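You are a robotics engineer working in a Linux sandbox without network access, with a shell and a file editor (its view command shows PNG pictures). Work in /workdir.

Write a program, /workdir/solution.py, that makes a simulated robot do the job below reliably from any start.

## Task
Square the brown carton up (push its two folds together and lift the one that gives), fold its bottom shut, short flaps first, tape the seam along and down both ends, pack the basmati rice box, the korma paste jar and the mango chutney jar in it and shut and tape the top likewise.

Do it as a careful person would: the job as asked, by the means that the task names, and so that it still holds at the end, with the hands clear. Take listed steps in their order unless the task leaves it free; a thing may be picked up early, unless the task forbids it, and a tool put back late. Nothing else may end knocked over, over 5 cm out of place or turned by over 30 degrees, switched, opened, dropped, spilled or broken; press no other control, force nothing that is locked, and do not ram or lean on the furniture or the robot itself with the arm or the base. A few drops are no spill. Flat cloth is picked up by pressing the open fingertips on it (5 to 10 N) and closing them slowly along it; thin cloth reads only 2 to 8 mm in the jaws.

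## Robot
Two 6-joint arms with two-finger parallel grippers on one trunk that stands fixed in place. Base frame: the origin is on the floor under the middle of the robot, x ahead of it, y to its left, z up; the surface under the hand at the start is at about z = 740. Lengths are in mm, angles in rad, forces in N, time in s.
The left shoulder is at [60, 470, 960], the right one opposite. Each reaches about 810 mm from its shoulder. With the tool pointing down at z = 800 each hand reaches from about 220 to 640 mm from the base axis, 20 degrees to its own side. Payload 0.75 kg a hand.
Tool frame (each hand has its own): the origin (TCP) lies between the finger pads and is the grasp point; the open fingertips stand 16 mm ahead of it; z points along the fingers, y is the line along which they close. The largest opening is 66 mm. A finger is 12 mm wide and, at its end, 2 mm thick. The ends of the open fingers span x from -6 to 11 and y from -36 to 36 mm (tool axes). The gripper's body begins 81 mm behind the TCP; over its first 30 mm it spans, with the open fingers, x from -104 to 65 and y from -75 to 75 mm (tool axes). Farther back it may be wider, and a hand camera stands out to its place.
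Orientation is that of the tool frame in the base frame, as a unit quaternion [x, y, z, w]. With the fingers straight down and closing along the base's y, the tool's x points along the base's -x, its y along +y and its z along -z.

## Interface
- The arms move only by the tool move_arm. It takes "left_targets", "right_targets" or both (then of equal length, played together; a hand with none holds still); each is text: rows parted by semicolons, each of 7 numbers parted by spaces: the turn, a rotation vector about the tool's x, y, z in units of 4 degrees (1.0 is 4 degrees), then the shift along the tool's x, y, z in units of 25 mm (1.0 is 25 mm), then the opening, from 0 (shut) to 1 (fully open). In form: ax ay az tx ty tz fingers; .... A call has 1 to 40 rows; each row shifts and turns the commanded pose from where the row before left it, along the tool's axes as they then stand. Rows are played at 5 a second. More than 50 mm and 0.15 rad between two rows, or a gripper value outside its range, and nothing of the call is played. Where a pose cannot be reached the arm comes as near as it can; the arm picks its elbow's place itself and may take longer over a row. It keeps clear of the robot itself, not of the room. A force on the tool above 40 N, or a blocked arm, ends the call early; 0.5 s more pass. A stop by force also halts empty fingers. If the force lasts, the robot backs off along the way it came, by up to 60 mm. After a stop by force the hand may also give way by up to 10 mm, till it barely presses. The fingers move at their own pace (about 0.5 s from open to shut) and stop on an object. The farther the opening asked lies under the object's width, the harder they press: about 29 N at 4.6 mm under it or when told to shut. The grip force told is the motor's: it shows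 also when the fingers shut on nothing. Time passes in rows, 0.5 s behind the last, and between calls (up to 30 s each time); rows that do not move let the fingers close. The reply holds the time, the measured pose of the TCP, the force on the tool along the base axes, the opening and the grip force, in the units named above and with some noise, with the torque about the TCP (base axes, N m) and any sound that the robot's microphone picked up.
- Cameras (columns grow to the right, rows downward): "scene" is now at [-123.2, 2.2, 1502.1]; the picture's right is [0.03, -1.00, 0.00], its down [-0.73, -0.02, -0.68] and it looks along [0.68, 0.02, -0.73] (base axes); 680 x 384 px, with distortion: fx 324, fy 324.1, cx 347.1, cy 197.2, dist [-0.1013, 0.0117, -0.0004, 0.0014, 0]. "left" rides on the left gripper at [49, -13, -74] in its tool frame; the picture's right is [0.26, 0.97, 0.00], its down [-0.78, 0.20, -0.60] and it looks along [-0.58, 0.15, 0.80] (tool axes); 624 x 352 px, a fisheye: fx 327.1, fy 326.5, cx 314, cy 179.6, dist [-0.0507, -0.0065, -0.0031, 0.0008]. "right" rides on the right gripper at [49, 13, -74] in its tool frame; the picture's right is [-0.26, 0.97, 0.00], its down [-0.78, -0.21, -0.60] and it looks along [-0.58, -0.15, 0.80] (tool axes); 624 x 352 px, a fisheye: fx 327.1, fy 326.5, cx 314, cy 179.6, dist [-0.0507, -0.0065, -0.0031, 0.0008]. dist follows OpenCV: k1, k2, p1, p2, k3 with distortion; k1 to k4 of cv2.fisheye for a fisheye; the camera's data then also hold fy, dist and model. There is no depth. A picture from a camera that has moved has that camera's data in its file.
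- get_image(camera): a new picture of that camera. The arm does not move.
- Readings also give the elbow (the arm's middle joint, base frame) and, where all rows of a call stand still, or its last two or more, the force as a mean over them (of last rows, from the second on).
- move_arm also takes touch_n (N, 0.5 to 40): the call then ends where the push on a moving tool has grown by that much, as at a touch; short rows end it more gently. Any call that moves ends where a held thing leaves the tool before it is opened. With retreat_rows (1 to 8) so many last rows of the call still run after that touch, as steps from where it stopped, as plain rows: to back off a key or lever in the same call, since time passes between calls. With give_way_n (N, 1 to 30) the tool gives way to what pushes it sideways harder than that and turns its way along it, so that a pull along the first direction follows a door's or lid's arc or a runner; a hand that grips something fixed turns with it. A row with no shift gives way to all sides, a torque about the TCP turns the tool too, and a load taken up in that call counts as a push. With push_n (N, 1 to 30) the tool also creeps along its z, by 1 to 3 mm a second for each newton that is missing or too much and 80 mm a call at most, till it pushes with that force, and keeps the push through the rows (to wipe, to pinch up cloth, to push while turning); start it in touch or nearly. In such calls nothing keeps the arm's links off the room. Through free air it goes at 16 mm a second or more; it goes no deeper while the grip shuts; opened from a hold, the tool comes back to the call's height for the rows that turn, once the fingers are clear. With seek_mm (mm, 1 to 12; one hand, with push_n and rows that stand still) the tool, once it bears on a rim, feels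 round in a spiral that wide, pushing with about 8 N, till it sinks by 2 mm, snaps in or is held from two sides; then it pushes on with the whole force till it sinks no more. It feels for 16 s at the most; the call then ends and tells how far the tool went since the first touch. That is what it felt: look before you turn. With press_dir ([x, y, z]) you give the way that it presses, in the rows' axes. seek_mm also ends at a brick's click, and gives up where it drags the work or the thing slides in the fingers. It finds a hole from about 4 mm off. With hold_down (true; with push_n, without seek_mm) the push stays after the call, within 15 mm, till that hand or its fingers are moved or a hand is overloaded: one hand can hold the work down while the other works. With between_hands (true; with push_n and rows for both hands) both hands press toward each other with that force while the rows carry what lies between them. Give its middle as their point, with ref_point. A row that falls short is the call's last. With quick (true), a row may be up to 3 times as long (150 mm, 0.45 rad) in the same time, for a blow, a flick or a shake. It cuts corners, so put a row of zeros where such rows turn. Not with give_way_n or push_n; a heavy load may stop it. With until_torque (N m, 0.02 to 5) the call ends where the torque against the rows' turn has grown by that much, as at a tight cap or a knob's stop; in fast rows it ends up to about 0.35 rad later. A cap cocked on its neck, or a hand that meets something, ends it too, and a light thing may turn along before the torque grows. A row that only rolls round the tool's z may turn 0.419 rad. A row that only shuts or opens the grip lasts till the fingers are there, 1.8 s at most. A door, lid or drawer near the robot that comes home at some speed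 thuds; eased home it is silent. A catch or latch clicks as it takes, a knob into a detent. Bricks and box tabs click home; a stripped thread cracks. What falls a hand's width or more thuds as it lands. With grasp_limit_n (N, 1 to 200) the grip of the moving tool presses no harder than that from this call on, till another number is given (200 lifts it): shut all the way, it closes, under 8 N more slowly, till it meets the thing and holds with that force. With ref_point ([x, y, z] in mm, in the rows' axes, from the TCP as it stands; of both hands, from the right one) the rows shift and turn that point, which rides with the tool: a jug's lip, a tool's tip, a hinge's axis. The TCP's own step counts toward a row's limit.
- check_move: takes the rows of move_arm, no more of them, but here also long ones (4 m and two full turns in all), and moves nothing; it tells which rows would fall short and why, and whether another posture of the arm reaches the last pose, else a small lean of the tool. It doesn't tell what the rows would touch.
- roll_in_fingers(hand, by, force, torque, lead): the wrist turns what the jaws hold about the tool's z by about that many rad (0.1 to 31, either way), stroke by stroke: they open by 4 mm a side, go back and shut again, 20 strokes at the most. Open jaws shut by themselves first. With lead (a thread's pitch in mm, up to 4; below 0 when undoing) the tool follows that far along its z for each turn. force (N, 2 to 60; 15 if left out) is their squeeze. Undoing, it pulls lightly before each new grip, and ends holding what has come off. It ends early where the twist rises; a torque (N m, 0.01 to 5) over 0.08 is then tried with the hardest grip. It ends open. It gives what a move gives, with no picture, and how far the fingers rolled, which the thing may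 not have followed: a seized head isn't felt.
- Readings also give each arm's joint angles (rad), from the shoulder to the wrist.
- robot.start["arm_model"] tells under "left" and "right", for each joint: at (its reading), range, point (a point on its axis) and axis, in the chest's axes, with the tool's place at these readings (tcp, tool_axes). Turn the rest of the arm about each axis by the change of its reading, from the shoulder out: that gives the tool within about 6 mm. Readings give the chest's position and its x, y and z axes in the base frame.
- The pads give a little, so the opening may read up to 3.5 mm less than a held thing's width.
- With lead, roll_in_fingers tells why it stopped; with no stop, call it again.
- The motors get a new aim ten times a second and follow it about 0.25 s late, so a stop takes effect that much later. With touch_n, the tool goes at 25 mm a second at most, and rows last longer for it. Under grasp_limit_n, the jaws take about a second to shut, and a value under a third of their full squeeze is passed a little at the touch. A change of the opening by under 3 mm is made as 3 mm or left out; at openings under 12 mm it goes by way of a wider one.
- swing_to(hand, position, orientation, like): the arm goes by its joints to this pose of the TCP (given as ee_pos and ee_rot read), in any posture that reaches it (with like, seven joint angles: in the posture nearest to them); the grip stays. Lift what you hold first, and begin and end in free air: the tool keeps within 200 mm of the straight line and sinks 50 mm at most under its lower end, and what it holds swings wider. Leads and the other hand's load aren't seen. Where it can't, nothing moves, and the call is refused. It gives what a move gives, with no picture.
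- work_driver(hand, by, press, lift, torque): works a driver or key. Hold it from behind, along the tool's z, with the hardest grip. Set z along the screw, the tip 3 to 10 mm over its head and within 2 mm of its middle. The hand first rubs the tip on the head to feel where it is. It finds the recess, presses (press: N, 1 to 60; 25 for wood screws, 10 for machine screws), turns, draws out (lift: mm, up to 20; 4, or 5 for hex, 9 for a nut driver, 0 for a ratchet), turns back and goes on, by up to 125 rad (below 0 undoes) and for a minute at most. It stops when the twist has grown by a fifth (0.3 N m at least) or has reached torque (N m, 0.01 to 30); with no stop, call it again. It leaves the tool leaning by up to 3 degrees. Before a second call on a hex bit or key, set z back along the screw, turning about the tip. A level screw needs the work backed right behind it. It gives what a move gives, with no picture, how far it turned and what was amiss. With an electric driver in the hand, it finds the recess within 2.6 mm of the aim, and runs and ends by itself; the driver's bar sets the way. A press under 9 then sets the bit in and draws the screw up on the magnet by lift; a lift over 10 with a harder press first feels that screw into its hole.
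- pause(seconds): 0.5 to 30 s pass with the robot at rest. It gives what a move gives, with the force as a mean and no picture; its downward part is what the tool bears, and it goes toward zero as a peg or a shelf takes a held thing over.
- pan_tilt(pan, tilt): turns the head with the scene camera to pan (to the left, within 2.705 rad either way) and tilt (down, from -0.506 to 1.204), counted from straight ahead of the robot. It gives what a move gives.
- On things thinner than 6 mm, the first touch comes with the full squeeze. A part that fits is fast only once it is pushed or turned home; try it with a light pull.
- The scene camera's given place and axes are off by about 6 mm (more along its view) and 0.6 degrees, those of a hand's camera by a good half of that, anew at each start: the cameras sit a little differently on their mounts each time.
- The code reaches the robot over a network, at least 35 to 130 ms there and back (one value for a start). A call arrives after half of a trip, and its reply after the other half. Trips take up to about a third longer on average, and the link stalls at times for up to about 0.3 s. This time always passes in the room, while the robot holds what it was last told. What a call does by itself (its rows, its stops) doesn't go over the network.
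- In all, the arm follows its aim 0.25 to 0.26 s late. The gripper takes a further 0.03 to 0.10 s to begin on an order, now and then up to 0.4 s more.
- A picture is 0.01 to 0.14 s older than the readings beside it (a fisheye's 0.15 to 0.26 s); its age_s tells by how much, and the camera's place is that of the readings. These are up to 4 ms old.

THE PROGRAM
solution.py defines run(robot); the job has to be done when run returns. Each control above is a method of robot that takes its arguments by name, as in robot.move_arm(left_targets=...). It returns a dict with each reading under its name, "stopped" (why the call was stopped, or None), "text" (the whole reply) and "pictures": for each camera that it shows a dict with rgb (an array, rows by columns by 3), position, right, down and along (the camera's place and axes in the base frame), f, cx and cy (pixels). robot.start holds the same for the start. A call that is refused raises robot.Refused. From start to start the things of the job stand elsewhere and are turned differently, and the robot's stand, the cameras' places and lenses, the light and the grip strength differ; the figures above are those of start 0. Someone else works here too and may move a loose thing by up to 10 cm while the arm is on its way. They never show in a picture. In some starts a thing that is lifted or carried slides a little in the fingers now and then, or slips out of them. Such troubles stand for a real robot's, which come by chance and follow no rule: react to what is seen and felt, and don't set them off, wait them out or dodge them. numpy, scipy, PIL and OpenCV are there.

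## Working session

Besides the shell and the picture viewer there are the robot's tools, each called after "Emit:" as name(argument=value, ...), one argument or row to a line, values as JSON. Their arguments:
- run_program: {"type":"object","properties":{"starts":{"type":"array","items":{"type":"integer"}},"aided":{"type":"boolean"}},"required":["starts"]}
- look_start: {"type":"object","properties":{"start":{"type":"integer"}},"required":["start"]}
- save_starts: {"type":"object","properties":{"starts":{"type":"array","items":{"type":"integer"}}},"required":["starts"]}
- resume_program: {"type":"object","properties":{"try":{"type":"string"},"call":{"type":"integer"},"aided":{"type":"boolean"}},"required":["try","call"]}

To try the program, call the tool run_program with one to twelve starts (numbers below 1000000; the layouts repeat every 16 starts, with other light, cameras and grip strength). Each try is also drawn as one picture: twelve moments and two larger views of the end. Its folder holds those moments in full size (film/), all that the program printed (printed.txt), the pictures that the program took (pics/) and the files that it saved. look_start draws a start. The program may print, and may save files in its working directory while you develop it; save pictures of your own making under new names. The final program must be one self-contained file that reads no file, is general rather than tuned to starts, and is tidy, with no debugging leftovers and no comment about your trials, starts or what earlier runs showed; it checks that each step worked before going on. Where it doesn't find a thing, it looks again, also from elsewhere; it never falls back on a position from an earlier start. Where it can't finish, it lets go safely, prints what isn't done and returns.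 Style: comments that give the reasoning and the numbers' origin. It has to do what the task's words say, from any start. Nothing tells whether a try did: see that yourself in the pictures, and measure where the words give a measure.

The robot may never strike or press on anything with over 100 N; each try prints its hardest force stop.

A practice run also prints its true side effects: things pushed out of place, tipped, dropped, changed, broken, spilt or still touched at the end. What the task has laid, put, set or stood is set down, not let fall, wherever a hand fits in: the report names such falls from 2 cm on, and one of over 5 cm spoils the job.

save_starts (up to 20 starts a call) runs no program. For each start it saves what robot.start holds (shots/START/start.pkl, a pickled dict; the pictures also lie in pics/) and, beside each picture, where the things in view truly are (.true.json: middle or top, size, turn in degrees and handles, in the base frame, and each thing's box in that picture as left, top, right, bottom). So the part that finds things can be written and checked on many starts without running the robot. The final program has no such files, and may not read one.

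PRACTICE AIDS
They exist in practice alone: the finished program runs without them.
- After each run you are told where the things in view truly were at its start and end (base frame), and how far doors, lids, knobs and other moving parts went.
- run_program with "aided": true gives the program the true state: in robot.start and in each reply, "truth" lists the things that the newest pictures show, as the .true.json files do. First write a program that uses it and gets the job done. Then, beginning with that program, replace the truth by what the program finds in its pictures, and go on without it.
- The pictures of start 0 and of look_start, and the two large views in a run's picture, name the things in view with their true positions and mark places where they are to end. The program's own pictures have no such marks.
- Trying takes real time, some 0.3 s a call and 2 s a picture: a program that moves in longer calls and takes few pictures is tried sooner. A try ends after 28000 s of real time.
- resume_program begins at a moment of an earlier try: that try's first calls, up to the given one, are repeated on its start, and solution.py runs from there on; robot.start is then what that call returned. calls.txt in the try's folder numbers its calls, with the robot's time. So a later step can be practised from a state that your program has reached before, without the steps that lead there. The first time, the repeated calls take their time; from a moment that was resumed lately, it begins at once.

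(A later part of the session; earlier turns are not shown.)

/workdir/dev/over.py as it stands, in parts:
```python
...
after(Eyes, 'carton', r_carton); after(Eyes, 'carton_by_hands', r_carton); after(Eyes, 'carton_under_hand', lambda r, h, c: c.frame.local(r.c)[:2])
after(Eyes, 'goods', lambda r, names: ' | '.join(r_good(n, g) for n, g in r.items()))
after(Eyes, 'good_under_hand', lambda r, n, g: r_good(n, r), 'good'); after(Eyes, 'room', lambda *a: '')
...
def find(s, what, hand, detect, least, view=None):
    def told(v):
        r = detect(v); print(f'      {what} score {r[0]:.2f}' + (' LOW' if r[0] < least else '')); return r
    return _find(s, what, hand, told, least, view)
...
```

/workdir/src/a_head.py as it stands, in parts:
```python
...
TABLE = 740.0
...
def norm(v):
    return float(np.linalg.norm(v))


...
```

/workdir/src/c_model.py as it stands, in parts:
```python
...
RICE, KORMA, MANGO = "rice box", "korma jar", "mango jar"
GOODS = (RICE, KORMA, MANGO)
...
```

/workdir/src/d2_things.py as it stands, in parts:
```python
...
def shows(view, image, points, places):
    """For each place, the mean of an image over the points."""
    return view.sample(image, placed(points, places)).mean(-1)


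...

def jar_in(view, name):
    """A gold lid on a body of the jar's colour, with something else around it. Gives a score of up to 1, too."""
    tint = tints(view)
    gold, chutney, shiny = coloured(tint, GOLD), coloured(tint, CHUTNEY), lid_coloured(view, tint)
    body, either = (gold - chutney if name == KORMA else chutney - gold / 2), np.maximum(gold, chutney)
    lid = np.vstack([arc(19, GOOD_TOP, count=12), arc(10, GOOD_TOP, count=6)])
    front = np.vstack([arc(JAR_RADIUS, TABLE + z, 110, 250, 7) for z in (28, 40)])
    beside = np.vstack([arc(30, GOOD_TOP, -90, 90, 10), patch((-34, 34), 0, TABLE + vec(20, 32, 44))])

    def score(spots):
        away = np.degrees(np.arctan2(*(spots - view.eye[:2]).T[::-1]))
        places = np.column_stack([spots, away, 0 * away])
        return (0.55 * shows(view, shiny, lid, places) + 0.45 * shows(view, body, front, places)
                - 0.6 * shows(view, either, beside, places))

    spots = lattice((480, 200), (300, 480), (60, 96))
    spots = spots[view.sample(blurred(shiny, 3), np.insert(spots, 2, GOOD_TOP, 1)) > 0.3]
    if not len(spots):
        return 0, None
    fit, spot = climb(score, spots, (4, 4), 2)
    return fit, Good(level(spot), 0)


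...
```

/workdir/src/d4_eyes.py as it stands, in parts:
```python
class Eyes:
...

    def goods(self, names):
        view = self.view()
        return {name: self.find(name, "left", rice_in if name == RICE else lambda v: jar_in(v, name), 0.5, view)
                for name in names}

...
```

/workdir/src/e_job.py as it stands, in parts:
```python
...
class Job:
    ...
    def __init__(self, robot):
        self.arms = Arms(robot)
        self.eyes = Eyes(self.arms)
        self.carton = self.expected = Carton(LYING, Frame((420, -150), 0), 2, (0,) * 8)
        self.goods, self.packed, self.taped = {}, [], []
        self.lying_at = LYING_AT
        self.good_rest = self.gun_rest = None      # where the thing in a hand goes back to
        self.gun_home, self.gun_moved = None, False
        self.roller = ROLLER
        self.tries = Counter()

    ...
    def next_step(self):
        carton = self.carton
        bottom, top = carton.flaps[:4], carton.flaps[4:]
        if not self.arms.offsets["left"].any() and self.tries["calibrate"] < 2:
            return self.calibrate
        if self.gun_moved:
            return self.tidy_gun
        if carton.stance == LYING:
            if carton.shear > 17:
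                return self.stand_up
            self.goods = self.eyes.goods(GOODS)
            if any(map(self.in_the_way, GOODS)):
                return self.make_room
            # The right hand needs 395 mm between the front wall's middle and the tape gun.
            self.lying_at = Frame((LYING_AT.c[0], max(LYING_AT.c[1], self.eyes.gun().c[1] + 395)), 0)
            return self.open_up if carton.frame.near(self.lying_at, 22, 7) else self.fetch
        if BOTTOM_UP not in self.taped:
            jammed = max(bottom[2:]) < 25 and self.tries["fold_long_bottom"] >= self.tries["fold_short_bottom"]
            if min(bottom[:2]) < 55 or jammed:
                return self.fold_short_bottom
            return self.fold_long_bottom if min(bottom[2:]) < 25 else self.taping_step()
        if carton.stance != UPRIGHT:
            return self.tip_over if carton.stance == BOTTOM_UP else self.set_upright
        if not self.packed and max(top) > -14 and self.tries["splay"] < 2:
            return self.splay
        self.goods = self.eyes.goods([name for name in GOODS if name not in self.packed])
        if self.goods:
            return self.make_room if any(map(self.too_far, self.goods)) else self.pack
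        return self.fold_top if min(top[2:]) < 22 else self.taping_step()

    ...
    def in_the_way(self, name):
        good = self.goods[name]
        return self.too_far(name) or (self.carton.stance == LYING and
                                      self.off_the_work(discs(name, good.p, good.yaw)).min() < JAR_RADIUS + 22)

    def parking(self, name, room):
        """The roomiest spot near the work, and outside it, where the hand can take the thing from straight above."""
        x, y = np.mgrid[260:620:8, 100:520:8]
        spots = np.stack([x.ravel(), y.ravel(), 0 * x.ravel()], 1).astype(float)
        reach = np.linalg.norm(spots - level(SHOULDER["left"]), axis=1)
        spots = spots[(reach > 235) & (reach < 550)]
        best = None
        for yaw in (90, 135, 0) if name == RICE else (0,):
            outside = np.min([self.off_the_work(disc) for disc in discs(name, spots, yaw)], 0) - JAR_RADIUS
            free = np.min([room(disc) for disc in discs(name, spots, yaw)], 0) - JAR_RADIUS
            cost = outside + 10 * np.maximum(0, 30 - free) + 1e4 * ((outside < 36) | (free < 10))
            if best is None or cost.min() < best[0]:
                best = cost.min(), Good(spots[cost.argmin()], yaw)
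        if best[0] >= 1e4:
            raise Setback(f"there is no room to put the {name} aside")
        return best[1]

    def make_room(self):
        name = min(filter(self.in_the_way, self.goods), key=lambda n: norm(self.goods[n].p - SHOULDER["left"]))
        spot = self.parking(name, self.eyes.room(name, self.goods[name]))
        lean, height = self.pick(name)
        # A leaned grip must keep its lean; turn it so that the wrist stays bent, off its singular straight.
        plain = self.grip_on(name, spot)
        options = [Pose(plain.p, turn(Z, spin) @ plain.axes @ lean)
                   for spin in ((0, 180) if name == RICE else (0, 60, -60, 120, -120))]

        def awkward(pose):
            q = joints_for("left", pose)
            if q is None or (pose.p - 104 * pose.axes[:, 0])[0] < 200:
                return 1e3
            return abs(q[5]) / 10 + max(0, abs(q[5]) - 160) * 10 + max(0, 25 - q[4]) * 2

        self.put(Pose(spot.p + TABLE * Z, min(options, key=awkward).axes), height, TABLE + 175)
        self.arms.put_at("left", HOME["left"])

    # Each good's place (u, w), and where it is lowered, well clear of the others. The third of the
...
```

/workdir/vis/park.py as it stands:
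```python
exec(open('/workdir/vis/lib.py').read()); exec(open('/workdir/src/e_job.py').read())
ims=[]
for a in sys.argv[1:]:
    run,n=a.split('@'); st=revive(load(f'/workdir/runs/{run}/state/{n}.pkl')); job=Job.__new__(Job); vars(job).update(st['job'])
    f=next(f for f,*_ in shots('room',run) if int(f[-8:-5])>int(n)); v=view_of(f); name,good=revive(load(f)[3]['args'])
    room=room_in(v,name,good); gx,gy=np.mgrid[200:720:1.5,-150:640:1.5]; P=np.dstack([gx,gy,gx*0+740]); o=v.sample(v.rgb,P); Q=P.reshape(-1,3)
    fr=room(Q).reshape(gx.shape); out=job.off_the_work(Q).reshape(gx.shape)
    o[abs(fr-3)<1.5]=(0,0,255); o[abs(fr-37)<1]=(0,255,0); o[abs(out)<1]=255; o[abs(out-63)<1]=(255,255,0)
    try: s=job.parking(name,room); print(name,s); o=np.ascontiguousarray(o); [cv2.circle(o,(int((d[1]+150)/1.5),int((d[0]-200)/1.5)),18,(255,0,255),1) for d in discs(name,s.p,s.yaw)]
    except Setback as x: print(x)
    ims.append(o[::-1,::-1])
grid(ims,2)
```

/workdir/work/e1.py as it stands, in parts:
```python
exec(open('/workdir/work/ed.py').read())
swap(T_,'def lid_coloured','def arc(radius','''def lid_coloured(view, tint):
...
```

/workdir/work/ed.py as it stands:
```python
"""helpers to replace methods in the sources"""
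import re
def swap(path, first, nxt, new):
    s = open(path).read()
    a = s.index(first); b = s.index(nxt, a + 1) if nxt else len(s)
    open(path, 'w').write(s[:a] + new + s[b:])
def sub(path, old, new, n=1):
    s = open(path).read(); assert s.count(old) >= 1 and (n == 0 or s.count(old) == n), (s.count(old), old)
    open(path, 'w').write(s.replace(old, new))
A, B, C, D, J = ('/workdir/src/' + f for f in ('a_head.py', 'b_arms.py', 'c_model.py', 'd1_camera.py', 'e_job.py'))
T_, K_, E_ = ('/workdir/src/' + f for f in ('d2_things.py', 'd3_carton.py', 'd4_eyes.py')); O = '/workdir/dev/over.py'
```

View /workdir/work/a.png

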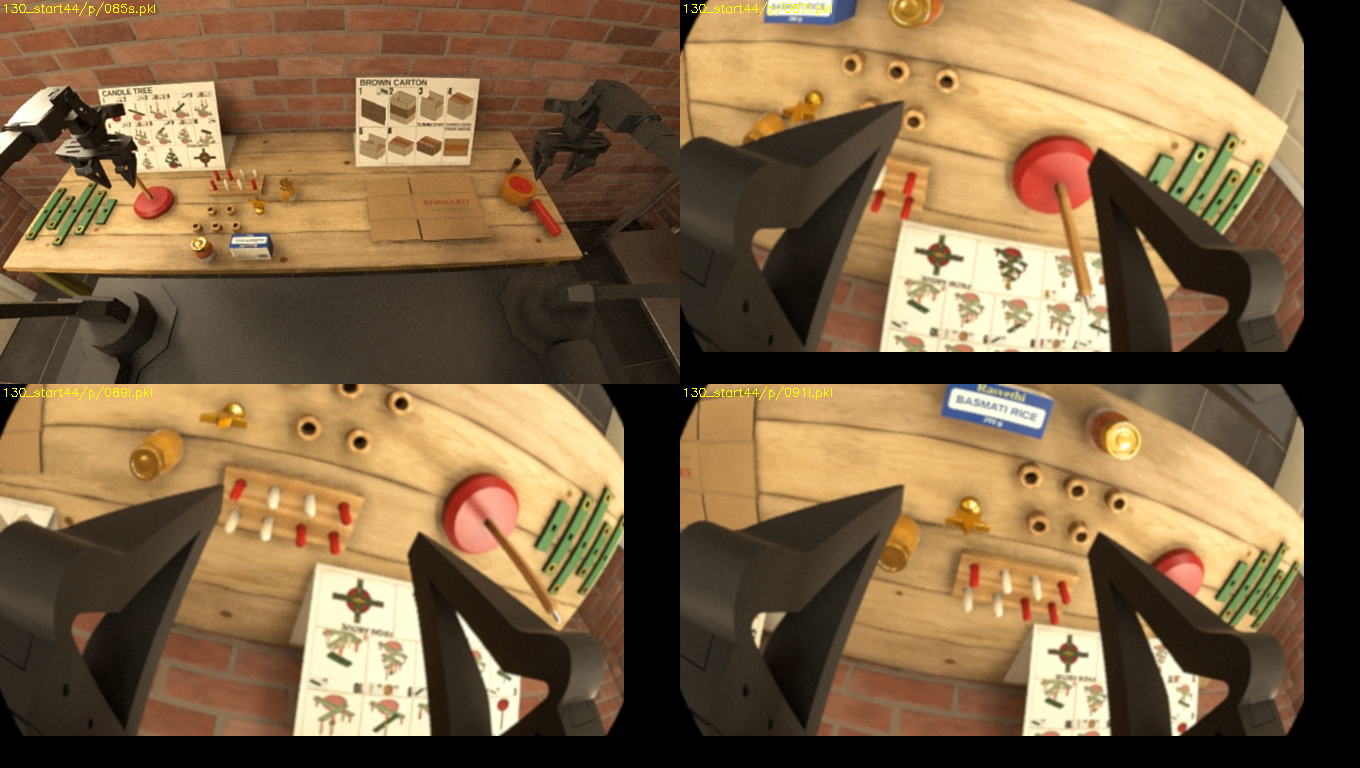

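```bash
cd /workdir && python3 - <<'E'
exec(open('/workdir/work/ed.py').read())
sub(T_,'''def jar_in(view, name):
    """A gold lid on a body of the jar's colour, with something else around it. Gives a score of up to 1, too."""''','''def jar_in(view, name, last=None):
    """A gold lid on a body of the jar's colour, with something else around it. Gives a score of up to 1, too.

    Where the jar was last seen or put, a poorer likeness will do.
    """''')
sub(T_,'''        return (0.55 * shows(view, shiny, lid, places) + 0.45 * shows(view, body, front, places)
                - 0.6 * shows(view, either, beside, places))
''','''        known = np.linalg.norm(spots - last.p[:2], axis=1) < 25 if last else 0
        return (0.55 * shows(view, shiny, lid, places) + 0.45 * shows(view, body, front, places)
                - 0.6 * shows(view, either, beside, places) + 0.22 * known)
''')
sub(E_,'''    def goods(self, names):
        view = self.view()
        return {name: self.find(name, "left", rice_in if name == RICE else lambda v: jar_in(v, name), 0.5, view)
                for name in names}''','''    def goods(self, names, last):
        view = self.view()
        return {name: self.find(name, "left", rice_in if name == RICE else lambda v: jar_in(v, name, last.get(name)), 0.5, view)
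                for name in names}''')
sub(J,"self.eyes.goods(GOODS)","self.eyes.goods(GOODS, self.goods)")
sub(J,"if name not in self.packed])","if name not in self.packed], self.goods)")
sub(O,"lambda r, names: ","lambda r, *a: ")
sub(J,"self.goods, self.packed, self.taped = {}, [], []","self.goods, self.parked, self.packed, self.taped = {}, {}, [], []")
sub(J,'''        good = self.goods[name]
        return self.too_far''','''        good = self.goods[name]
        if name in self.parked and norm(good.p - self.parked[name].p) < 25:
            return False
        return self.too_far''')
sub(J,"1e4 * ((outside < 36) | (free < 10))","40 * np.maximum(0, 36 - outside) + 1e5 * (free < 10)")
sub(J,'''min(options, key=awkward).axes), height, TABLE + 175)
''','''min(options, key=awkward).axes), height, TABLE + 175)
        self.goods[name] = self.parked[name] = spot
''')
sub(J,"any(map(self.too_far, self.goods))","any(map(self.in_the_way, self.goods))")
E
./bld; python3 vis/park.py 130_start43@39 130_start43@99;  W=200 ./sl 50 24 25 130 | grep -v score; W=200 ./sl 53 21 21 130 | grep -v score;  W=200 ./sl 54 19 20 130 | tail -32 | grep -v "score"
```

```text
korma jar Good(p=array([300., 212.,   0.]), yaw=0)
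rice box Good(p=array([300., 244.,   0.]), yaw=90)
== 24 fold_top @502 t=1050 real 1175
 [505] l [143 181 964] e[1 2 -1] F[0 -1 5] | r [384 -221 959] e[-3 -4 -6] F[-8 -5 -1] | (320,-51) 56 btf=-42 ftf=-37 ltf=-38 lw=89 rtf=-36
 [506] l [171 74 897] e[-1 1 0] F[1 -1 5] | r [472 -152 893] e[-2 -2 -5] F[-2 -2 2] | (320,-51) 56 btf=-42 ftf=-37 ltf=-38 lw=89 rtf=-36
 [507] carton_by_hands 0.4s: upright [316.7 -47.9] psi 56.9 sh 90 flaps [90 90 90 90 -35 -35 -40 -40] | err [4.6 0.9] 0.6 true sh 89 [90 90 90 90 -38 -36 -37 -42] tilt 0
 [508] l [280 4 856] e[-1 2 -1] F[-1 2 6] | r [372 -86 857] e[8 -7 0] F[3 -1 6] | (320,-51) 56 btf=-42 ftf=-37 lw=89
 [509] l [278 7 840] e[2 2 -3] F[-2 6 3] | r [389 -93 811] e[-27 21 1] F[-16 -5 12] | (322,-52) 57 ftf=-37 ltf=109 lw=89 rtf=150
 [510] r [370 -90 864] e[-5 -4 -20] F[-1 0 -5] | (322,-52) 57 btf=-42 ftf=-37 ltf=110 lw=89 rtf=84
 [511] r [304 -169 955] e[-2 1 -10] F[7 9 0] | (322,-52) 57 btf=-42 ftf=-37 ltf=110 lw=89 rtf=84
 [512] r [302 -468 1057] e[-3 -298 92] F[7 0 2] | 
 [513] r [190 -284 962] e[0 -2 -3] F[6 3 2] | (322,-52) 57 btf=-42 ftf=-37 ltf=110 lw=89 rtf=84
 [514] r [252 -193 897] e[0 -1 -2] F[1 0 5] | (322,-52) 57 btf=-42 ftf=-37 ltf=110 lw=89 rtf=84
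 [515] r [328 -84 851] e[2 -6 -1] F[-4 -9 11] | (343,4) 84 btf=3 ftf=-37 ltf=109 lw=89 rtf=84
 [516] l [230 105 954] e[1 1 -11] F[5 -10 -1] | (343,4) 84 btf=3 ftf=-37 ltf=66 lw=89 rtf=84
 [517] l [302 470 1056] e[72 365 91] F[7 0 3] | 
 [518] l [310 182 962] e[0 2 -3] F[1 0 4] | (343,4) 84 btf=3 ftf=-37 ltf=66 lw=89 rtf=84
 [519] l [381 97 897] e[0 1 -2] F[1 -1 4] | (343,4) 84 btf=3 ftf=-37 ltf=66 lw=89 rtf=84
 [520] l [314 -14 852] e[7 4 0] F[2 -2 5] | (343,4) 84 btf=3 ftf=-43 ltf=82 lw=89 rtf=84
 [521] l [312 0 908] e[-5 3 -24] F[1 -2 -7] | r [313 -95 915] e[-4 -2 -17] F[0 1 -8] | (340,6) 84 btf=3 ftf=-38 ltf=66 lw=89 rtf=84
 [522] l [264 94 953] e[-1 0 -12] F[5 -8 0] | r [254 -182 958] e[0 1 -7] F[6 6 0] | (340,6) 84 btf=3 ftf=-38 ltf=66 lw=89 rtf=84
 [523] l [299 469 1051] e[35 375 86] F[2 0 -5] | 
 [524] r [299 -469 1052] e[44 -285 87] F[2 0 -5] | 
-- @524
 [525] carton 1.0s: upright [421.1 3.1] psi 82.3 sh 90 flaps [90 90 90 90 97 93 -36 0]
 [526] goods 0.0s: 
== 25 fold_top @524 t=1117 real 1261
 [527] l [196 153 964] e[0 1 -1] F[0 -2 4] | r [518 -96 953] e[-4 -4 -12] F[-8 -4 1] | (340,7) 84 btf=3 ftf=-38 ltf=66 lw=89 rtf=84
 [528] l [237 51 896] e[-1 1 -2] F[0 -1 4] | r [603 -26 884] e[-4 -4 -14] F[-11 -9 2] | (340,7) 84 btf=3 ftf=-38 ltf=66 lw=89 rtf=84
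 [529] carton_by_hands 0.4s: upright [424.2 2.5] psi 82.3 sh 90 flaps [90 90 90 90 97 93 -36 0] | err [-84.1 5.5] -1.3 true sh 89 [90 90 90 90 66 84 -38 3] tilt 0 EYE-OFF
 [530] l [365 35 853] e[-2 3 -4] F[-2 0 5] | r [475 -6 849] e[-3 -1 -8] F[-4 -3 2] | (340,7) 84 btf=3 ftf=-38 ltf=66 lw=89
 [531] l [359 37 836] e[-3 4 -7] F[-6 10 1] | r [536 -21 799] e[-3 -3 -11] F[5 6 1] | (340,7) 84 btf=3 ftf=-38 ltf=66 lw=89 rtf=84
 [532] r [484 -9 855] e[-6 -3 -29] F[9 10 -4] | (340,7) 84 btf=3 ftf=-38 ltf=66 lw=89 rtf=84
 [533] r [413 -87 948] e[-2 0 -17] F[9 9 0] | (340,7) 84 btf=3 ftf=-38 ltf=66 lw=89 rtf=84
 [534] r [303 -469 1057] e[-113 -382 92] F[6 1 2] | 
 [535] r [335 -232 960] e[-3 -3 -5] F[-6 -3 -1] | (340,7) 84 btf=3 ftf=-38 ltf=66 lw=89 rtf=84
 [536] r [420 -159 896] e[-2 -3 -3] F[2 1 4] | (340,7) 84 btf=3 ftf=-38 ltf=66 lw=89 rtf=84
 [537] r [443 -29 852] e[3 -7 -1] F[-4 -5 8] | (340,41) 102 btf=-4 ftf=-38 ltf=66 lw=89 rtf=84
 [538] l [298 125 953] e[-1 1 -12] F[7 -9 0] | (340,41) 102 btf=-4 ftf=-38 ltf=66 lw=89 rtf=84
 [539] l [302 469 1056] e[3 346 91] F[8 -1 1] | 
 [540] l [337 237 964] e[0 3 -1] F[1 0 4] | (340,41) 102 btf=-4 ftf=-38 ltf=66 rtf=84
 [541] l [420 163 897] e[-1 0 -2] F[1 -1 5] | (340,41) 102 btf=-4 ftf=-38 ltf=66 rtf=84
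 [542] l [402 32 848] e[-1 4 -5] F[-1 2 6] | (340,41) 102 btf=-4 ftf=-49 ltf=66 lw=89 rtf=99
 [543] l [400 50 909] e[-5 4 -23] F[1 -2 -6] | r [432 -41 905] e[-5 -2 -27] F[2 1 -5] | (340,41) 102 btf=-4 ftf=-38 ltf=66 lw=89 rtf=84
 [544] l [333 130 953] e[-2 -1 -12] F[6 -8 1] | r [363 -121 950] e[-2 1 -15] F[10 7 0] | (340,41) 102 btf=-4 ftf=-38 ltf=66 lw=89 rtf=84
 [545] l [301 469 1055] e[-34 338 90] F[6 -1 1] | 
 [546] r [302 -469 1056] e[-63 -347 91] F[7 1 3] | 
-- @546
 [547] carton 0.8s: upright [338. 44.8] psi 102.0 sh 90 flaps [90 90 90 90 97 93 -36 0]
 [548] goods 0.0s: 
== 21 fold_top @385 t=813 real 925
 [388] l [128 125 965] e[1 1 0] F[0 -2 4] | r [403 -199 958] e[-4 -3 -7] F[-9 -5 -1] | (312,-69) 69 t6 btf=-42 ftf=-37 ltf=-36 lw=87 rtf=-36
 [389] l [146 17 896] e[-2 1 -1] F[0 -2 4] | r [493 -131 891] e[-1 -3 -6] F[-5 -3 3] | (312,-69) 69 t6 btf=-42 ftf=-37 ltf=-36 lw=87 rtf=-36
 [390] carton_by_hands 0.4s: upright [318. -65.7] psi 70.6 sh 90 flaps [90 90 90 90 -35 -35 -40 -40] | err [-4. 5.2] 1.7 true sh 87 [90 90 90 90 -36 -36 -37 -42] tilt 6
 [391] l [274 -23 856] e[4 3 -1] F[2 2 6] | r [387 -93 864] e[16 -8 7] F[8 1 12] | (312,-68) 70 t4 btf=-40 ftf=-37
 [392] l [270 -20 839] e[5 5 -4] F[-2 9 4] | r [403 -89 810] e[-25 18 -1] F[-17 -7 8] | (322,-69) 72 ftf=-37 ltf=112 rtf=150
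 [393] r [376 -92 864] e[-7 -3 -19] F[0 1 -5] | (313,-69) 72 t8 btf=-40 ftf=-37 ltf=106 rtf=97
 [394] r [310 -171 955] e[-2 2 -10] F[8 8 0] | (310,-69) 72 t11 btf=-40 ftf=-37 ltf=103 rtf=93
 [395] r [302 -469 1056] e[-9 -296 91] F[7 1 2] | 
 [396] r [213 -305 963] e[0 -2 -2] F[6 0 2] | (310,-69) 72 t11 btf=-40 ftf=-37 ltf=103 rtf=92
 [397] r [286 -224 899] e[-1 -1 0] F[2 0 4] | (310,-69) 72 t11 btf=-40 ftf=-37 ltf=103 rtf=92
 [398] r [347 -104 861] e[16 -10 9] F[-2 -11 18] | (310,-21) 104 t9 btf=-14 ftf=-36 ltf=84 rtf=84
 [399] l [223 78 953] e[0 1 -12] F[4 -13 1] | (310,-20) 104 t8 btf=-15 ftf=-36 ltf=61 rtf=84
 [400] l [302 470 1056] e[79 393 91] F[8 -2 4] | 
 [401] l [281 180 964] e[1 2 -1] F[2 -1 4] | (310,-20) 104 t8 btf=-15 ftf=-36 ltf=61 rtf=84
 [402] l [347 91 898] e[0 1 -1] F[1 -1 5] | (310,-20) 104 t7 btf=-15 ftf=-39 ltf=61 rtf=84
 >>[403] stopped in row 30 (left hand): the force on the tool passed its limit at 40 N (the readings are from after the stop); the commanded pose is now the measured one
 [403] l [314 -26 866] e[12 13 14] F[-2 6 -2] | (312,-22) 102 t5 btf=-15 ftf=-41 ltf=61 rtf=84
fold_top: stopped in row 30 (left hand): the force on the tool passed its limit at 40 N (the readings are from after the stop); the commanded pose is now the measured one
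!! [403] stopped in row 30 (left hand): the force on the tool passed its limit at 40 N (the readings are from after the stop); the commanded pose is now the measured one :: play:290 < glide:304 < fold
 [405] l [313 -25 1025] e[-1 1 -15] F[1 -1 -6] | (313,-22) 102 t5 btf=-15 ftf=-38 ltf=61 lw=88 rtf=84
 [406] r [350 -108 1034] e[19 -14 -6] F[1 2 -5] | (309,-22) 102 t10 btf=-15 ftf=-38 ltf=61 lw=88 rtf=84
 [407] l [302 469 1056] e[-12 494 16] F[8 -1 3] | 
 [408] r [302 -469 1057] e[-30 -375 17] F[6 0 2] | 
-- @408
 [409] carton 2.8s: upright [303.2 -17.8] psi 100.4 sh 90 flaps [90 90 90 90 93 81 0 -12]
 [410] goods 0.0s: 
 [431] r [194 -282 964] e[1 -1 -1] F[5 2 2] | (315,-47) 57 btf=-42 ftf=-40 ltf=111 lw=89 rtf=84
 [432] r [255 -193 899] e[-1 -2 0] F[2 1 4] | (315,-47) 57 btf=-42 ftf=-40 ltf=111 lw=89 rtf=84
 [433] r [332 -84 853] e[3 -8 1] F[-3 -9 13] | (331,11) 95 btf=5 ftf=-40 ltf=110 lw=89 rtf=84
 [434] l [232 106 955] e[2 0 -10] F[4 -9 0] | (331,12) 95 btf=5 ftf=-40 ltf=66 lw=89 rtf=84
 [435] l [302 470 1056] e[71 365 91] F[8 0 3] | 
 [436] l [309 182 964] e[-1 1 -1] F[0 0 4] | (331,12) 95 btf=5 ftf=-40 ltf=66 lw=89 rtf=84
 [437] l [381 100 895] e[0 2 -4] F[0 -1 4] | (331,12) 95 btf=5 ftf=-40 ltf=66 lw=89 rtf=84
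 [438] l [316 -12 849] e[7 4 -3] F[2 -1 6] | (331,12) 95 btf=5 ftf=-49 ltf=83 lw=89 rtf=84
 [439] l [314 2 908] e[-4 4 -24] F[0 0 -7] | r [314 -95 914] e[-5 -3 -18] F[0 1 -7] | (330,12) 95 btf=5 ftf=-40 ltf=66 lw=89 rtf=84
 [440] l [264 95 953] e[-2 1 -12] F[5 -9 -1] | r [256 -181 957] e[-1 1 -8] F[7 6 -1] | (330,12) 95 btf=5 ftf=-40 ltf=66 lw=89 rtf=84
 [441] l [299 469 1052] e[34 374 87] F[1 0 -5] | 
 [442] r [299 -469 1052] e[42 -287 87] F[1 1 -5] | 
-- @442
 [444] r [299 -469 1052] e[-1 1 -8] F[0 0 -5] w65.9 | (331,12) 95 t1 
 [446] r [419 -333 1051] e[-1 -3 -9] F[-8 -4 -6] w65.9 | (330,12) 94 btf=5
 [448] r [303 -240 1052] e[3 0 -8] F[8 7 4] w65.9 | (330,12) 95 btf=5 ltf=66 lw=89 rtf=84
 [450] r [361 -62 1051] e[1 -2 -9] F[-9 -13 -7] w65.9 | (330,12) 95 btf=5 ftf=-40 ltf=66 lw=89 rtf=84
look: the carton is nowhere to be seen
!! [451] the carton is nowhere to be seen :: carton:1037 < look:1155
 [453] l [299 469 1052] e[-1 -1 -8] F[0 0 -6] | (330,12) 94 btf=5 ftf=-40 ltf=66 lw=89 rtf=84
 [454] r [360 -62 1051] e[0 -2 -9] F[-4 -7 -3] w65.9 | (330,12) 94 btf=5 ftf=-40 ltf=66 lw=89 rtf=84
 [455] l [299 469 1052] e[-1 -1 -8] F[1 0 -5] | 
 [456] r [301 -469 1056] e[-59 -409 -4] F[7 0 4] w65.9 | 
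-- @456
 [457] carton 2.9s: upright [335.2 12.2] psi 95.2 sh 90 flaps [90 90 90 90 73 85 -40 8] | err [-4.6 -0.5] 0.5 true sh 89 [90 90 90 90 66 84 -40 5] tilt 1
 [458] goods 0.0s: 
```

```bash
cd /workdir && for s in 40 41 42 45 46 47 50 53 54 55; do echo -n "$s: "; awk '/^== [0-9]/{f=($3=="splay")} f' runs/130_start$s/log.txt | grep -o '([0-9]*,[-0-9]*) [0-9]* t[0-9]*' | uniq | tr '\n' ' '; echo -n " || "; awk '/^== [0-9]/{f=($3=="fold_top")} f' runs/130_start$s/log.txt | grep -m1 -A12 "carton_by" | grep "btf" | sed -n '3p;7p' | sed 's/.*F\[/F[/; s/ \+/ /g' | tr '\n' ' '; echo; done; n=$(grep -m1 -o '^== [0-9]* splay' runs/130_start54/log.txt | cut -d' ' -f2); W=190 ./sl 54 $n $n 130 | grep -v "score\|469\|470"; cat work/lay2.py | head -20
```

```text
40: (340,-66) 58 t0 (339,-66) 58 t0 (339,-67) 57 t0 (338,-67) 57 t0 (339,-67) 57 t0 (339,-66) 57 t0 (338,-66) 57 t0  || F[8 8 0] w0.0 | (324,-57) 55 t0 btf=-42 ftf=-37 ltf=108 lw=87 rtf=85 
41: (336,-59) 59 t0 (337,-59) 59 t0 (335,-56) 58 t0 (333,-57) 58 t0 (332,-55) 59 t0  || F[7 7 0] w0.0 | (321,-49) 57 t0 btf=-43 ftf=-39 ltf=110 lw=89 rtf=85 
42: (336,-60) 59 t0 (337,-60) 59 t0 (337,-59) 59 t0 (336,-60) 58 t0  || F[9 8 1] w0.0 | (317,-43) 55 t0 btf=-42 ftf=-38 ltf=106 lw=89 rtf=85 
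45: (338,-60) 59 t0 (338,-59) 58 t0 (337,-60) 58 t0 (337,-59) 59 t0 (336,-59) 59 t0  || F[8 8 0] w0.0 | (320,-49) 58 t0 btf=-41 ftf=-39 ltf=108 lw=87 
46: (339,-63) 59 t0 (337,-60) 58 t0 (335,-62) 58 t0 (335,-61) 58 t0  || F[9 7 0] w0.0 | (326,-51) 57 t0 btf=-42 ftf=-37 ltf=109 lw=89 rtf=85 
47: (333,-62) 59 t0 (333,-63) 59 t0 (331,-60) 58 t0 (329,-61) 58 t0 (329,-60) 58 t0 (329,-59) 59 t0  || F[ 9 8 -1] w0.0 | (312,-48) 56 t0 btf=-42 ftf=-39 ltf=109 lw=87 
50: (339,-65) 58 t0 (339,-64) 58 t0 (338,-66) 58 t0 (339,-65) 58 t0  || F[7 9 0] w0.0 | (322,-52) 57 t0 btf=-42 ftf=-37 ltf=110 lw=89 rtf=84 F[ 5 -10 -1] w0.0 | (343,4) 84 t0 btf=3 ftf=-37 ltf=66 lw=89 rtf=84 
53: (341,-70) 58 t0 (341,-69) 58 t0 (341,-70) 57 t0 (341,-69) 58 t0 (340,-69) 58 t0  || F[8 8 0] w0.0 | (310,-69) 72 t11 btf=-40 ftf=-37 ltf=103 rtf=93 F[ 4 -13 1] w0.0 | (310,-20) 104 t8 btf=-15 ftf=-36 ltf=61 rtf=84 
54: (335,-61) 59 t0 (333,-59) 58 t0 (332,-60) 58 t0 (332,-58) 59 t0  || F[8 8 1] w0.0 | (315,-47) 57 t0 btf=-42 ftf=-40 ltf=111 lw=89 rtf=84 F[ 4 -9 0] w0.0 | (331,12) 95 t0 btf=5 ftf=-40 ltf=66 lw=89 rtf=84 
55: (335,-60) 59 t0 (334,-56) 58 t0 (333,-57) 58 t0 (332,-55) 58 t0  || F[ 8 8 -1] w0.0 | (320,-41) 58 t0 btf=-41 ftf=-39 ltf=110 lw=89 rtf=84 
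== 16 splay @348 t=748 real 859
 [350] l [214 96 960] e[-2 7 -5] F[-3 7 -1] | r [345 -193 959] e[-3 -4 -6] F[-7 -6 0] | (335,-61) 59 ftf=2 lw=89
 [351] l [258 -12 911] e[0 0 0] F[1 -2 7] | r [430 -111 917] e[3 0 6] F[5 2 17] | (335,-61) 59 ftf=2 ltf=-2 lw=89 rtf=-2
 [352] l [211 24 870] e[12 2 -3] F[4 -6 5] | r [474 -138 870] e[-10 8 -3] F[-10 -4 5] | (333,-59) 58 ftf=2 ltf=-72 lw=89 rtf=-75
 [353] l [240 2 905] e[-2 5 -7] F[-3 12 -1] | r [441 -125 892] e[-1 -4 -20] F[16 11 0] | (332,-60) 58 ftf=2 ltf=-36 lw=89 rtf=-38
 [354] l [202 100 955] e[0 0 -10] F[2 -10 1] | r [360 -194 953] e[-1 1 -12] F[10 8 0] | (332,-60) 58 ftf=2 ltf=-36 lw=89 rtf=-38
 [357] carton 0.8s: upright [337.8 -60.4] psi 58.1 sh 90 flaps [90 90 90 90 -35 -35 0 0] | err [-4.9 2.2] 0.4 true sh 89 [90 90 90 90 -36 -38 2 1] tilt 0
 [358] l [310 90 959] e[-1 4 -6] F[-6 8 -3] | r [243 -206 964] e[1 -1 -1] F[1 0 4] | (332,-60) 58 ftf=2 ltf=-36 lw=89 rtf=-38
 [359] l [368 -12 925] e[-4 -6 11] F[0 -4 16] | r [306 -110 922] e[2 5 8] F[2 3 15] | (332,-60) 58 btf=4 ftf=9 ltf=-36 lw=89 rtf=-38
 [360] l [397 43 869] e[-11 -10 4] F[0 -4 9] | r [268 -170 868] e[1 4 3] F[2 2 9] | (332,-60) 58 btf=-82 ftf=-80 ltf=-36 lw=89 rtf=-38
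 [361] l [378 14 907] e[-3 4 -8] F[-10 13 -1] | r [291 -136 910] e[-3 -6 -6] F[-5 -8 -1] | (332,-58) 59 btf=-42 ftf=-40 ltf=-36 lw=89 rtf=-38
 [362] l [318 101 951] e[-1 1 -14] F[7 -10 0] | r [232 -219 961] e[1 1 -4] F[6 6 0] | (332,-58) 59 btf=-42 ftf=-40 ltf=-36 lw=89 rtf=-38
-- @364
 [365] carton 1.0s: upright [337.2 -58.2] psi 59.0 sh 90 flaps [90 90 90 90 -35 -35 -40 -40] | err [-4.6 2.3] 0.5 true sh 89 [90 90 90 90 -36 -38 -40 -42] tilt 0
 [366] goods 0.3s: r [294. 250.5 0. ] 92 err [8. 4.5] 1 z 773 tilt 0 | k [338. 403. 0.] 0 err [15. 11.] 0 z 773 tilt 0 | m [497. 166. 0.] 0 err [4. -1.] 0 z 773 tilt 0
import sys,pickle,glob,json,numpy as np,cv2
exec(open('/workdir/src/a_head.py').read()); V=vec
exec(open('/workdir/dev/geo.py').read().split('UP,FORE')[0])
T=[]
for n in range(16):
    st=pickle.load(open(f'shots/{n}/start.pkl','rb')); c=Cam(st['pictures']['scene'])
    x,y=np.mgrid[720:150:-2.5,560:-200:-2.5]; uv=c.proj(np.stack([x,y,0*x+740],-1)).astype(np.float32)
    im=cv2.remap(c.rgb,uv[...,0],uv[...,1],cv2.INTER_LINEAR)[...,::-1].copy()
    P=lambda p:(int((560-p[1])/2.5),int((720-p[0])/2.5))
    th={}
    for f in glob.glob(f'shots/{n}/pics/*.true.json'):
        for t in json.load(open(f))['things']: th[t['name']]=t
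    for k in ('basmati rice box','korma paste jar','mango chutney jar'):
        if k in th: t=th[k]; cv2.polylines(im,[np.int32([P(np.array(t['centre'])+a*t['size'][0]/2*heading(t['yaw'])+b*t['size'][1]/2*heading(t['yaw']+90)) for a,b in ((1,1),(1,-1),(-1,-1),(-1,1))])],True,(255,0,0),1)
    W=Frame((342,-52),58)
    cv2.polylines(im,[np.int32([P(W.at(u,w,0)) for u,w in ((112,-80),(112,170),(-112,170),(-112,-80))])],True,(0,255,0),1)
    cv2.polylines(im,[np.int32([P(p) for p in ((283,85),(537,85),(537,-200),(283,-200))])],True,(0,255,255),1)
    cv2.circle(im,P((375,0)),90,(0,0,255),1); cv2.circle(im,P((60,470)),int(577/2.5),(255,0,255),1)
    cv2.putText(im,str(n),(5,20),0,.7,(255,255,255),2); T.append(im)
cv2.imwrite('work/m.png',np.vstack([np.hstack(T[i*4:i*4+4]) for i in range(4)]))
```

```bash
cd /workdir && W=120 ./sl 54 17 19 130 | grep -v "score\|469\|470" | sed 's/btf.*//' | head -64; python3 work/lay2.py
```

```text
== 17 pack @364 t=792 real 892
 [367] l [290 253 982] e[-4 3 -5] F[-5 5 -2] w65.9 | (332,-58) 59 ftf=-40 ltf=-36 lw=89
 [368] l [293 251 843] e[-1 0 -2] F[0 -2 4] w65.9 | (332,-58) 59 ftf=-40 ltf=-36
 [369] good_under_hand 0.5s: r [290.4 246.9 -0.1] 91 err [4.4 0.9] 0 z 773 tilt 0
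 [370] l [290 248 842] e[-1 1 -3] F[0 1 3] w65.9 | (332,-58) 59 ftf=-40 ltf=-36
 [371] l [291 247 811] e[0 0 -1] F[1 -2 4] w65.9 | (332,-58) 59 ftf=-40 lw=89
 [372] l [291 247 798] e[0 0 -1] F[2 -1 4] w65.9 | (332,-58) 59 ftf=-40 lw=89
 [373] l [291 246 797] e[-1 0 -1] F[2 -2 8] w44.5 | (332,-58) 59 ftf=-40 lw=89
 [374] l [291 249 1002] e[-1 2 -13] F[1 -1 -9] w44.5 | (332,-58) 59 ftf=-40 ltf=-36 lw=89
 [375] l [288 -28 1003] e[-1 1 -12] F[-7 16 -8] w44.5 | (332,-58) 59 
 [376] l [288 -27 872] e[-1 2 -7] F[0 -2 1] w44.5 | (332,-58) 59 
 [377] l [280 -17 811] e[-1 7 -23] F[9 -18 -6] w44.5 | (330,-57) 58 
 [378] l [280 -17 811] e[-1 7 -23] F[8 -19 -6] w44.4 | (330,-57) 58 
 [379] l [280 -18 811] e[0 6 -20] F[6 -14 -4] w44.4 | (330,-57) 58 
 [380] l [278 -13 810] e[-2 5 -20] F[7 -15 -4] w55.3 | (322,-53) 58 
 [381] l [280 -18 991] e[0 0 -24] F[0 -2 -5] w55.4 | (322,-53) 58 
-- @382
 [383] carton 0.4s: upright [326.4 -52.3] psi 58.1 sh 90 flaps [90 90 90 90 -35 -35 -40 -40] | err [-3.6 3. ] 0.7 true s
 [384] goods 0.2s: k [338. 403. 0.] 0 err [15. 11.] 0 z 773 tilt 0 | m [497. 169. 0.] 0 err [4. 2.] 0 z 773 tilt 0
== 18 pack @382 t=826 real 920
 [385] l [337 406 986] e[-1 3 -1] F[2 0 5] w66.0 | (322,-53) 58 t1 
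 [386] l [338 404 845] e[0 1 0] F[2 0 5] w66.0 | (322,-53) 58 t1 
 [387] good_under_hand 0.1s: k [329.2 391.5 -1.6] 1 err [6.2 -0.5] 0 z 773 tilt 0
 [388] l [329 392 842] e[0 1 -3] F[5 -2 -1] w66.0 | (322,-53) 58 t1 
 [389] l [329 391 810] e[-1 0 0] F[0 -1 4] w66.0 | (322,-53) 58 t1 
 [390] l [329 391 795] e[-1 0 0] F[1 -1 4] w66.0 | (322,-53) 58 t1 
 [391] l [328 391 794] e[-2 0 -1] F[3 -1 7] w50.6 | (322,-53) 58 t1 
 [392] l [326 392 1005] e[-4 1 -10] F[0 1 -8] w50.6 | (322,-53) 58 t1 
 [393] l [328 -76 1000] e[-3 3 -15] F[-7 15 -5] w50.6 | (322,-53) 58 
 [394] l [328 -74 864] e[-3 5 -12] F[-8 20 -2] w50.6 | (322,-53) 58 
 [395] l [330 -80 864] e[-4 4 -13] F[-10 21 -3] w50.6 | (322,-53) 58 
 [396] l [299 -74 819] e[3 4 -13] F[2 -1 1] w50.6 | (321,-53) 58 
 [397] l [300 -74 815] e[4 3 -7] F[8 -16 6] w50.6 | (321,-53) 58 
 [398] l [300 -75 814] e[5 2 -5] F[8 -14 7] w50.5 | (321,-53) 58 
 [399] l [301 -75 813] e[5 2 -1] F[2 -2 8] w50.6 | (321,-53) 58 
 [400] l [301 -74 810] e[0 1 -5] F[-4 10 2] w61.3 | (315,-49) 56 
 [401] l [301 -75 986] e[0 0 -29] F[2 -2 -5] w61.6 | (315,-49) 56 
-- @402
 [403] carton 0.5s: upright [319.9 -48.6] psi 56.8 sh 90 flaps [90 90 90 90 -35 -35 -40 -40] | err [-3.6 2.6] 0.9 true s
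 [404] goods 0.1s: m [496. 169. 0.] 0 err [3. 2.] 0 z 773 tilt 0
== 19 pack @402 t=864 real 955
 [405] l [495 171 979] e[-1 2 -8] F[-14 10 -3] w65.6 | (315,-49) 56 t1 ftf=-40
 [406] l [495 171 842] e[-1 2 -3] F[2 -2 4] w65.6 | (315,-49) 56 t1 ftf=-40
 [407] good_under_hand 0.1s: m [500.4 166.6 -0.5] -20 err [7.4 -0.4] 0 z 773 tilt 0
 [408] l [497 169 837] e[-4 4 -8] F[-12 8 0] w65.6 | (315,-49) 56 t1 ftf=-40
 [409] l [501 167 809] e[0 2 -4] F[1 -1 4] w65.6 | (315,-49) 56 t1 ftf=-40
 [410] l [501 167 795] e[-1 2 -5] F[-1 0 4] w65.6 | (315,-49) 56 t1 ftf=-40
 [411] l [501 167 795] e[-1 2 -5] F[-1 1 4] w50.3 | (315,-49) 56 t1 ftf=-40
 [412] l [502 165 987] e[0 0 -28] F[4 -2 -7] w50.3 | (315,-49) 56 t1 ftf=-40
 [413] l [364 -50 1003] e[-2 1 -12] F[-4 9 -4] w50.3 | (315,-49) 56 
 [414] l [364 -47 866] e[-2 3 -11] F[-10 18 -3] w50.3 | (315,-49) 56 
 [415] l [326 -1 809] e[2 8 -24] F[12 -19 -6] w50.2 | (315,-49) 56 ftf=-40 ltf=-36 lw=89
 [416] l [326 -1 808] e[2 8 -24] F[10 -19 -6] w50.2 | (315,-49) 56 ftf=-40 ltf=-36 lw=89
 [417] l [326 -2 808] e[2 7 -20] F[10 -16 -3] w50.2 | (315,-49) 56 ftf=-40 ltf=-36 lw=89
 [418] l [325 1 810] e[-1 3 -18] F[8 -16 -3] w61.0 | (314,-47) 57 ftf=-40 ltf=-36 lw=89
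 [419] l [326 -1 992] e[0 1 -23] F[0 -1 -6] w61.2 | (314,-47) 57 
-- @420
 [421] carton 0.5s: upright [318.6 -46.7] psi 57.7 sh 90 flaps [90 90 90 90 -35 -35 -40 -40] | err [-3.4 2.9] 0.4 true s
 [422] goods 0.0s: 
```

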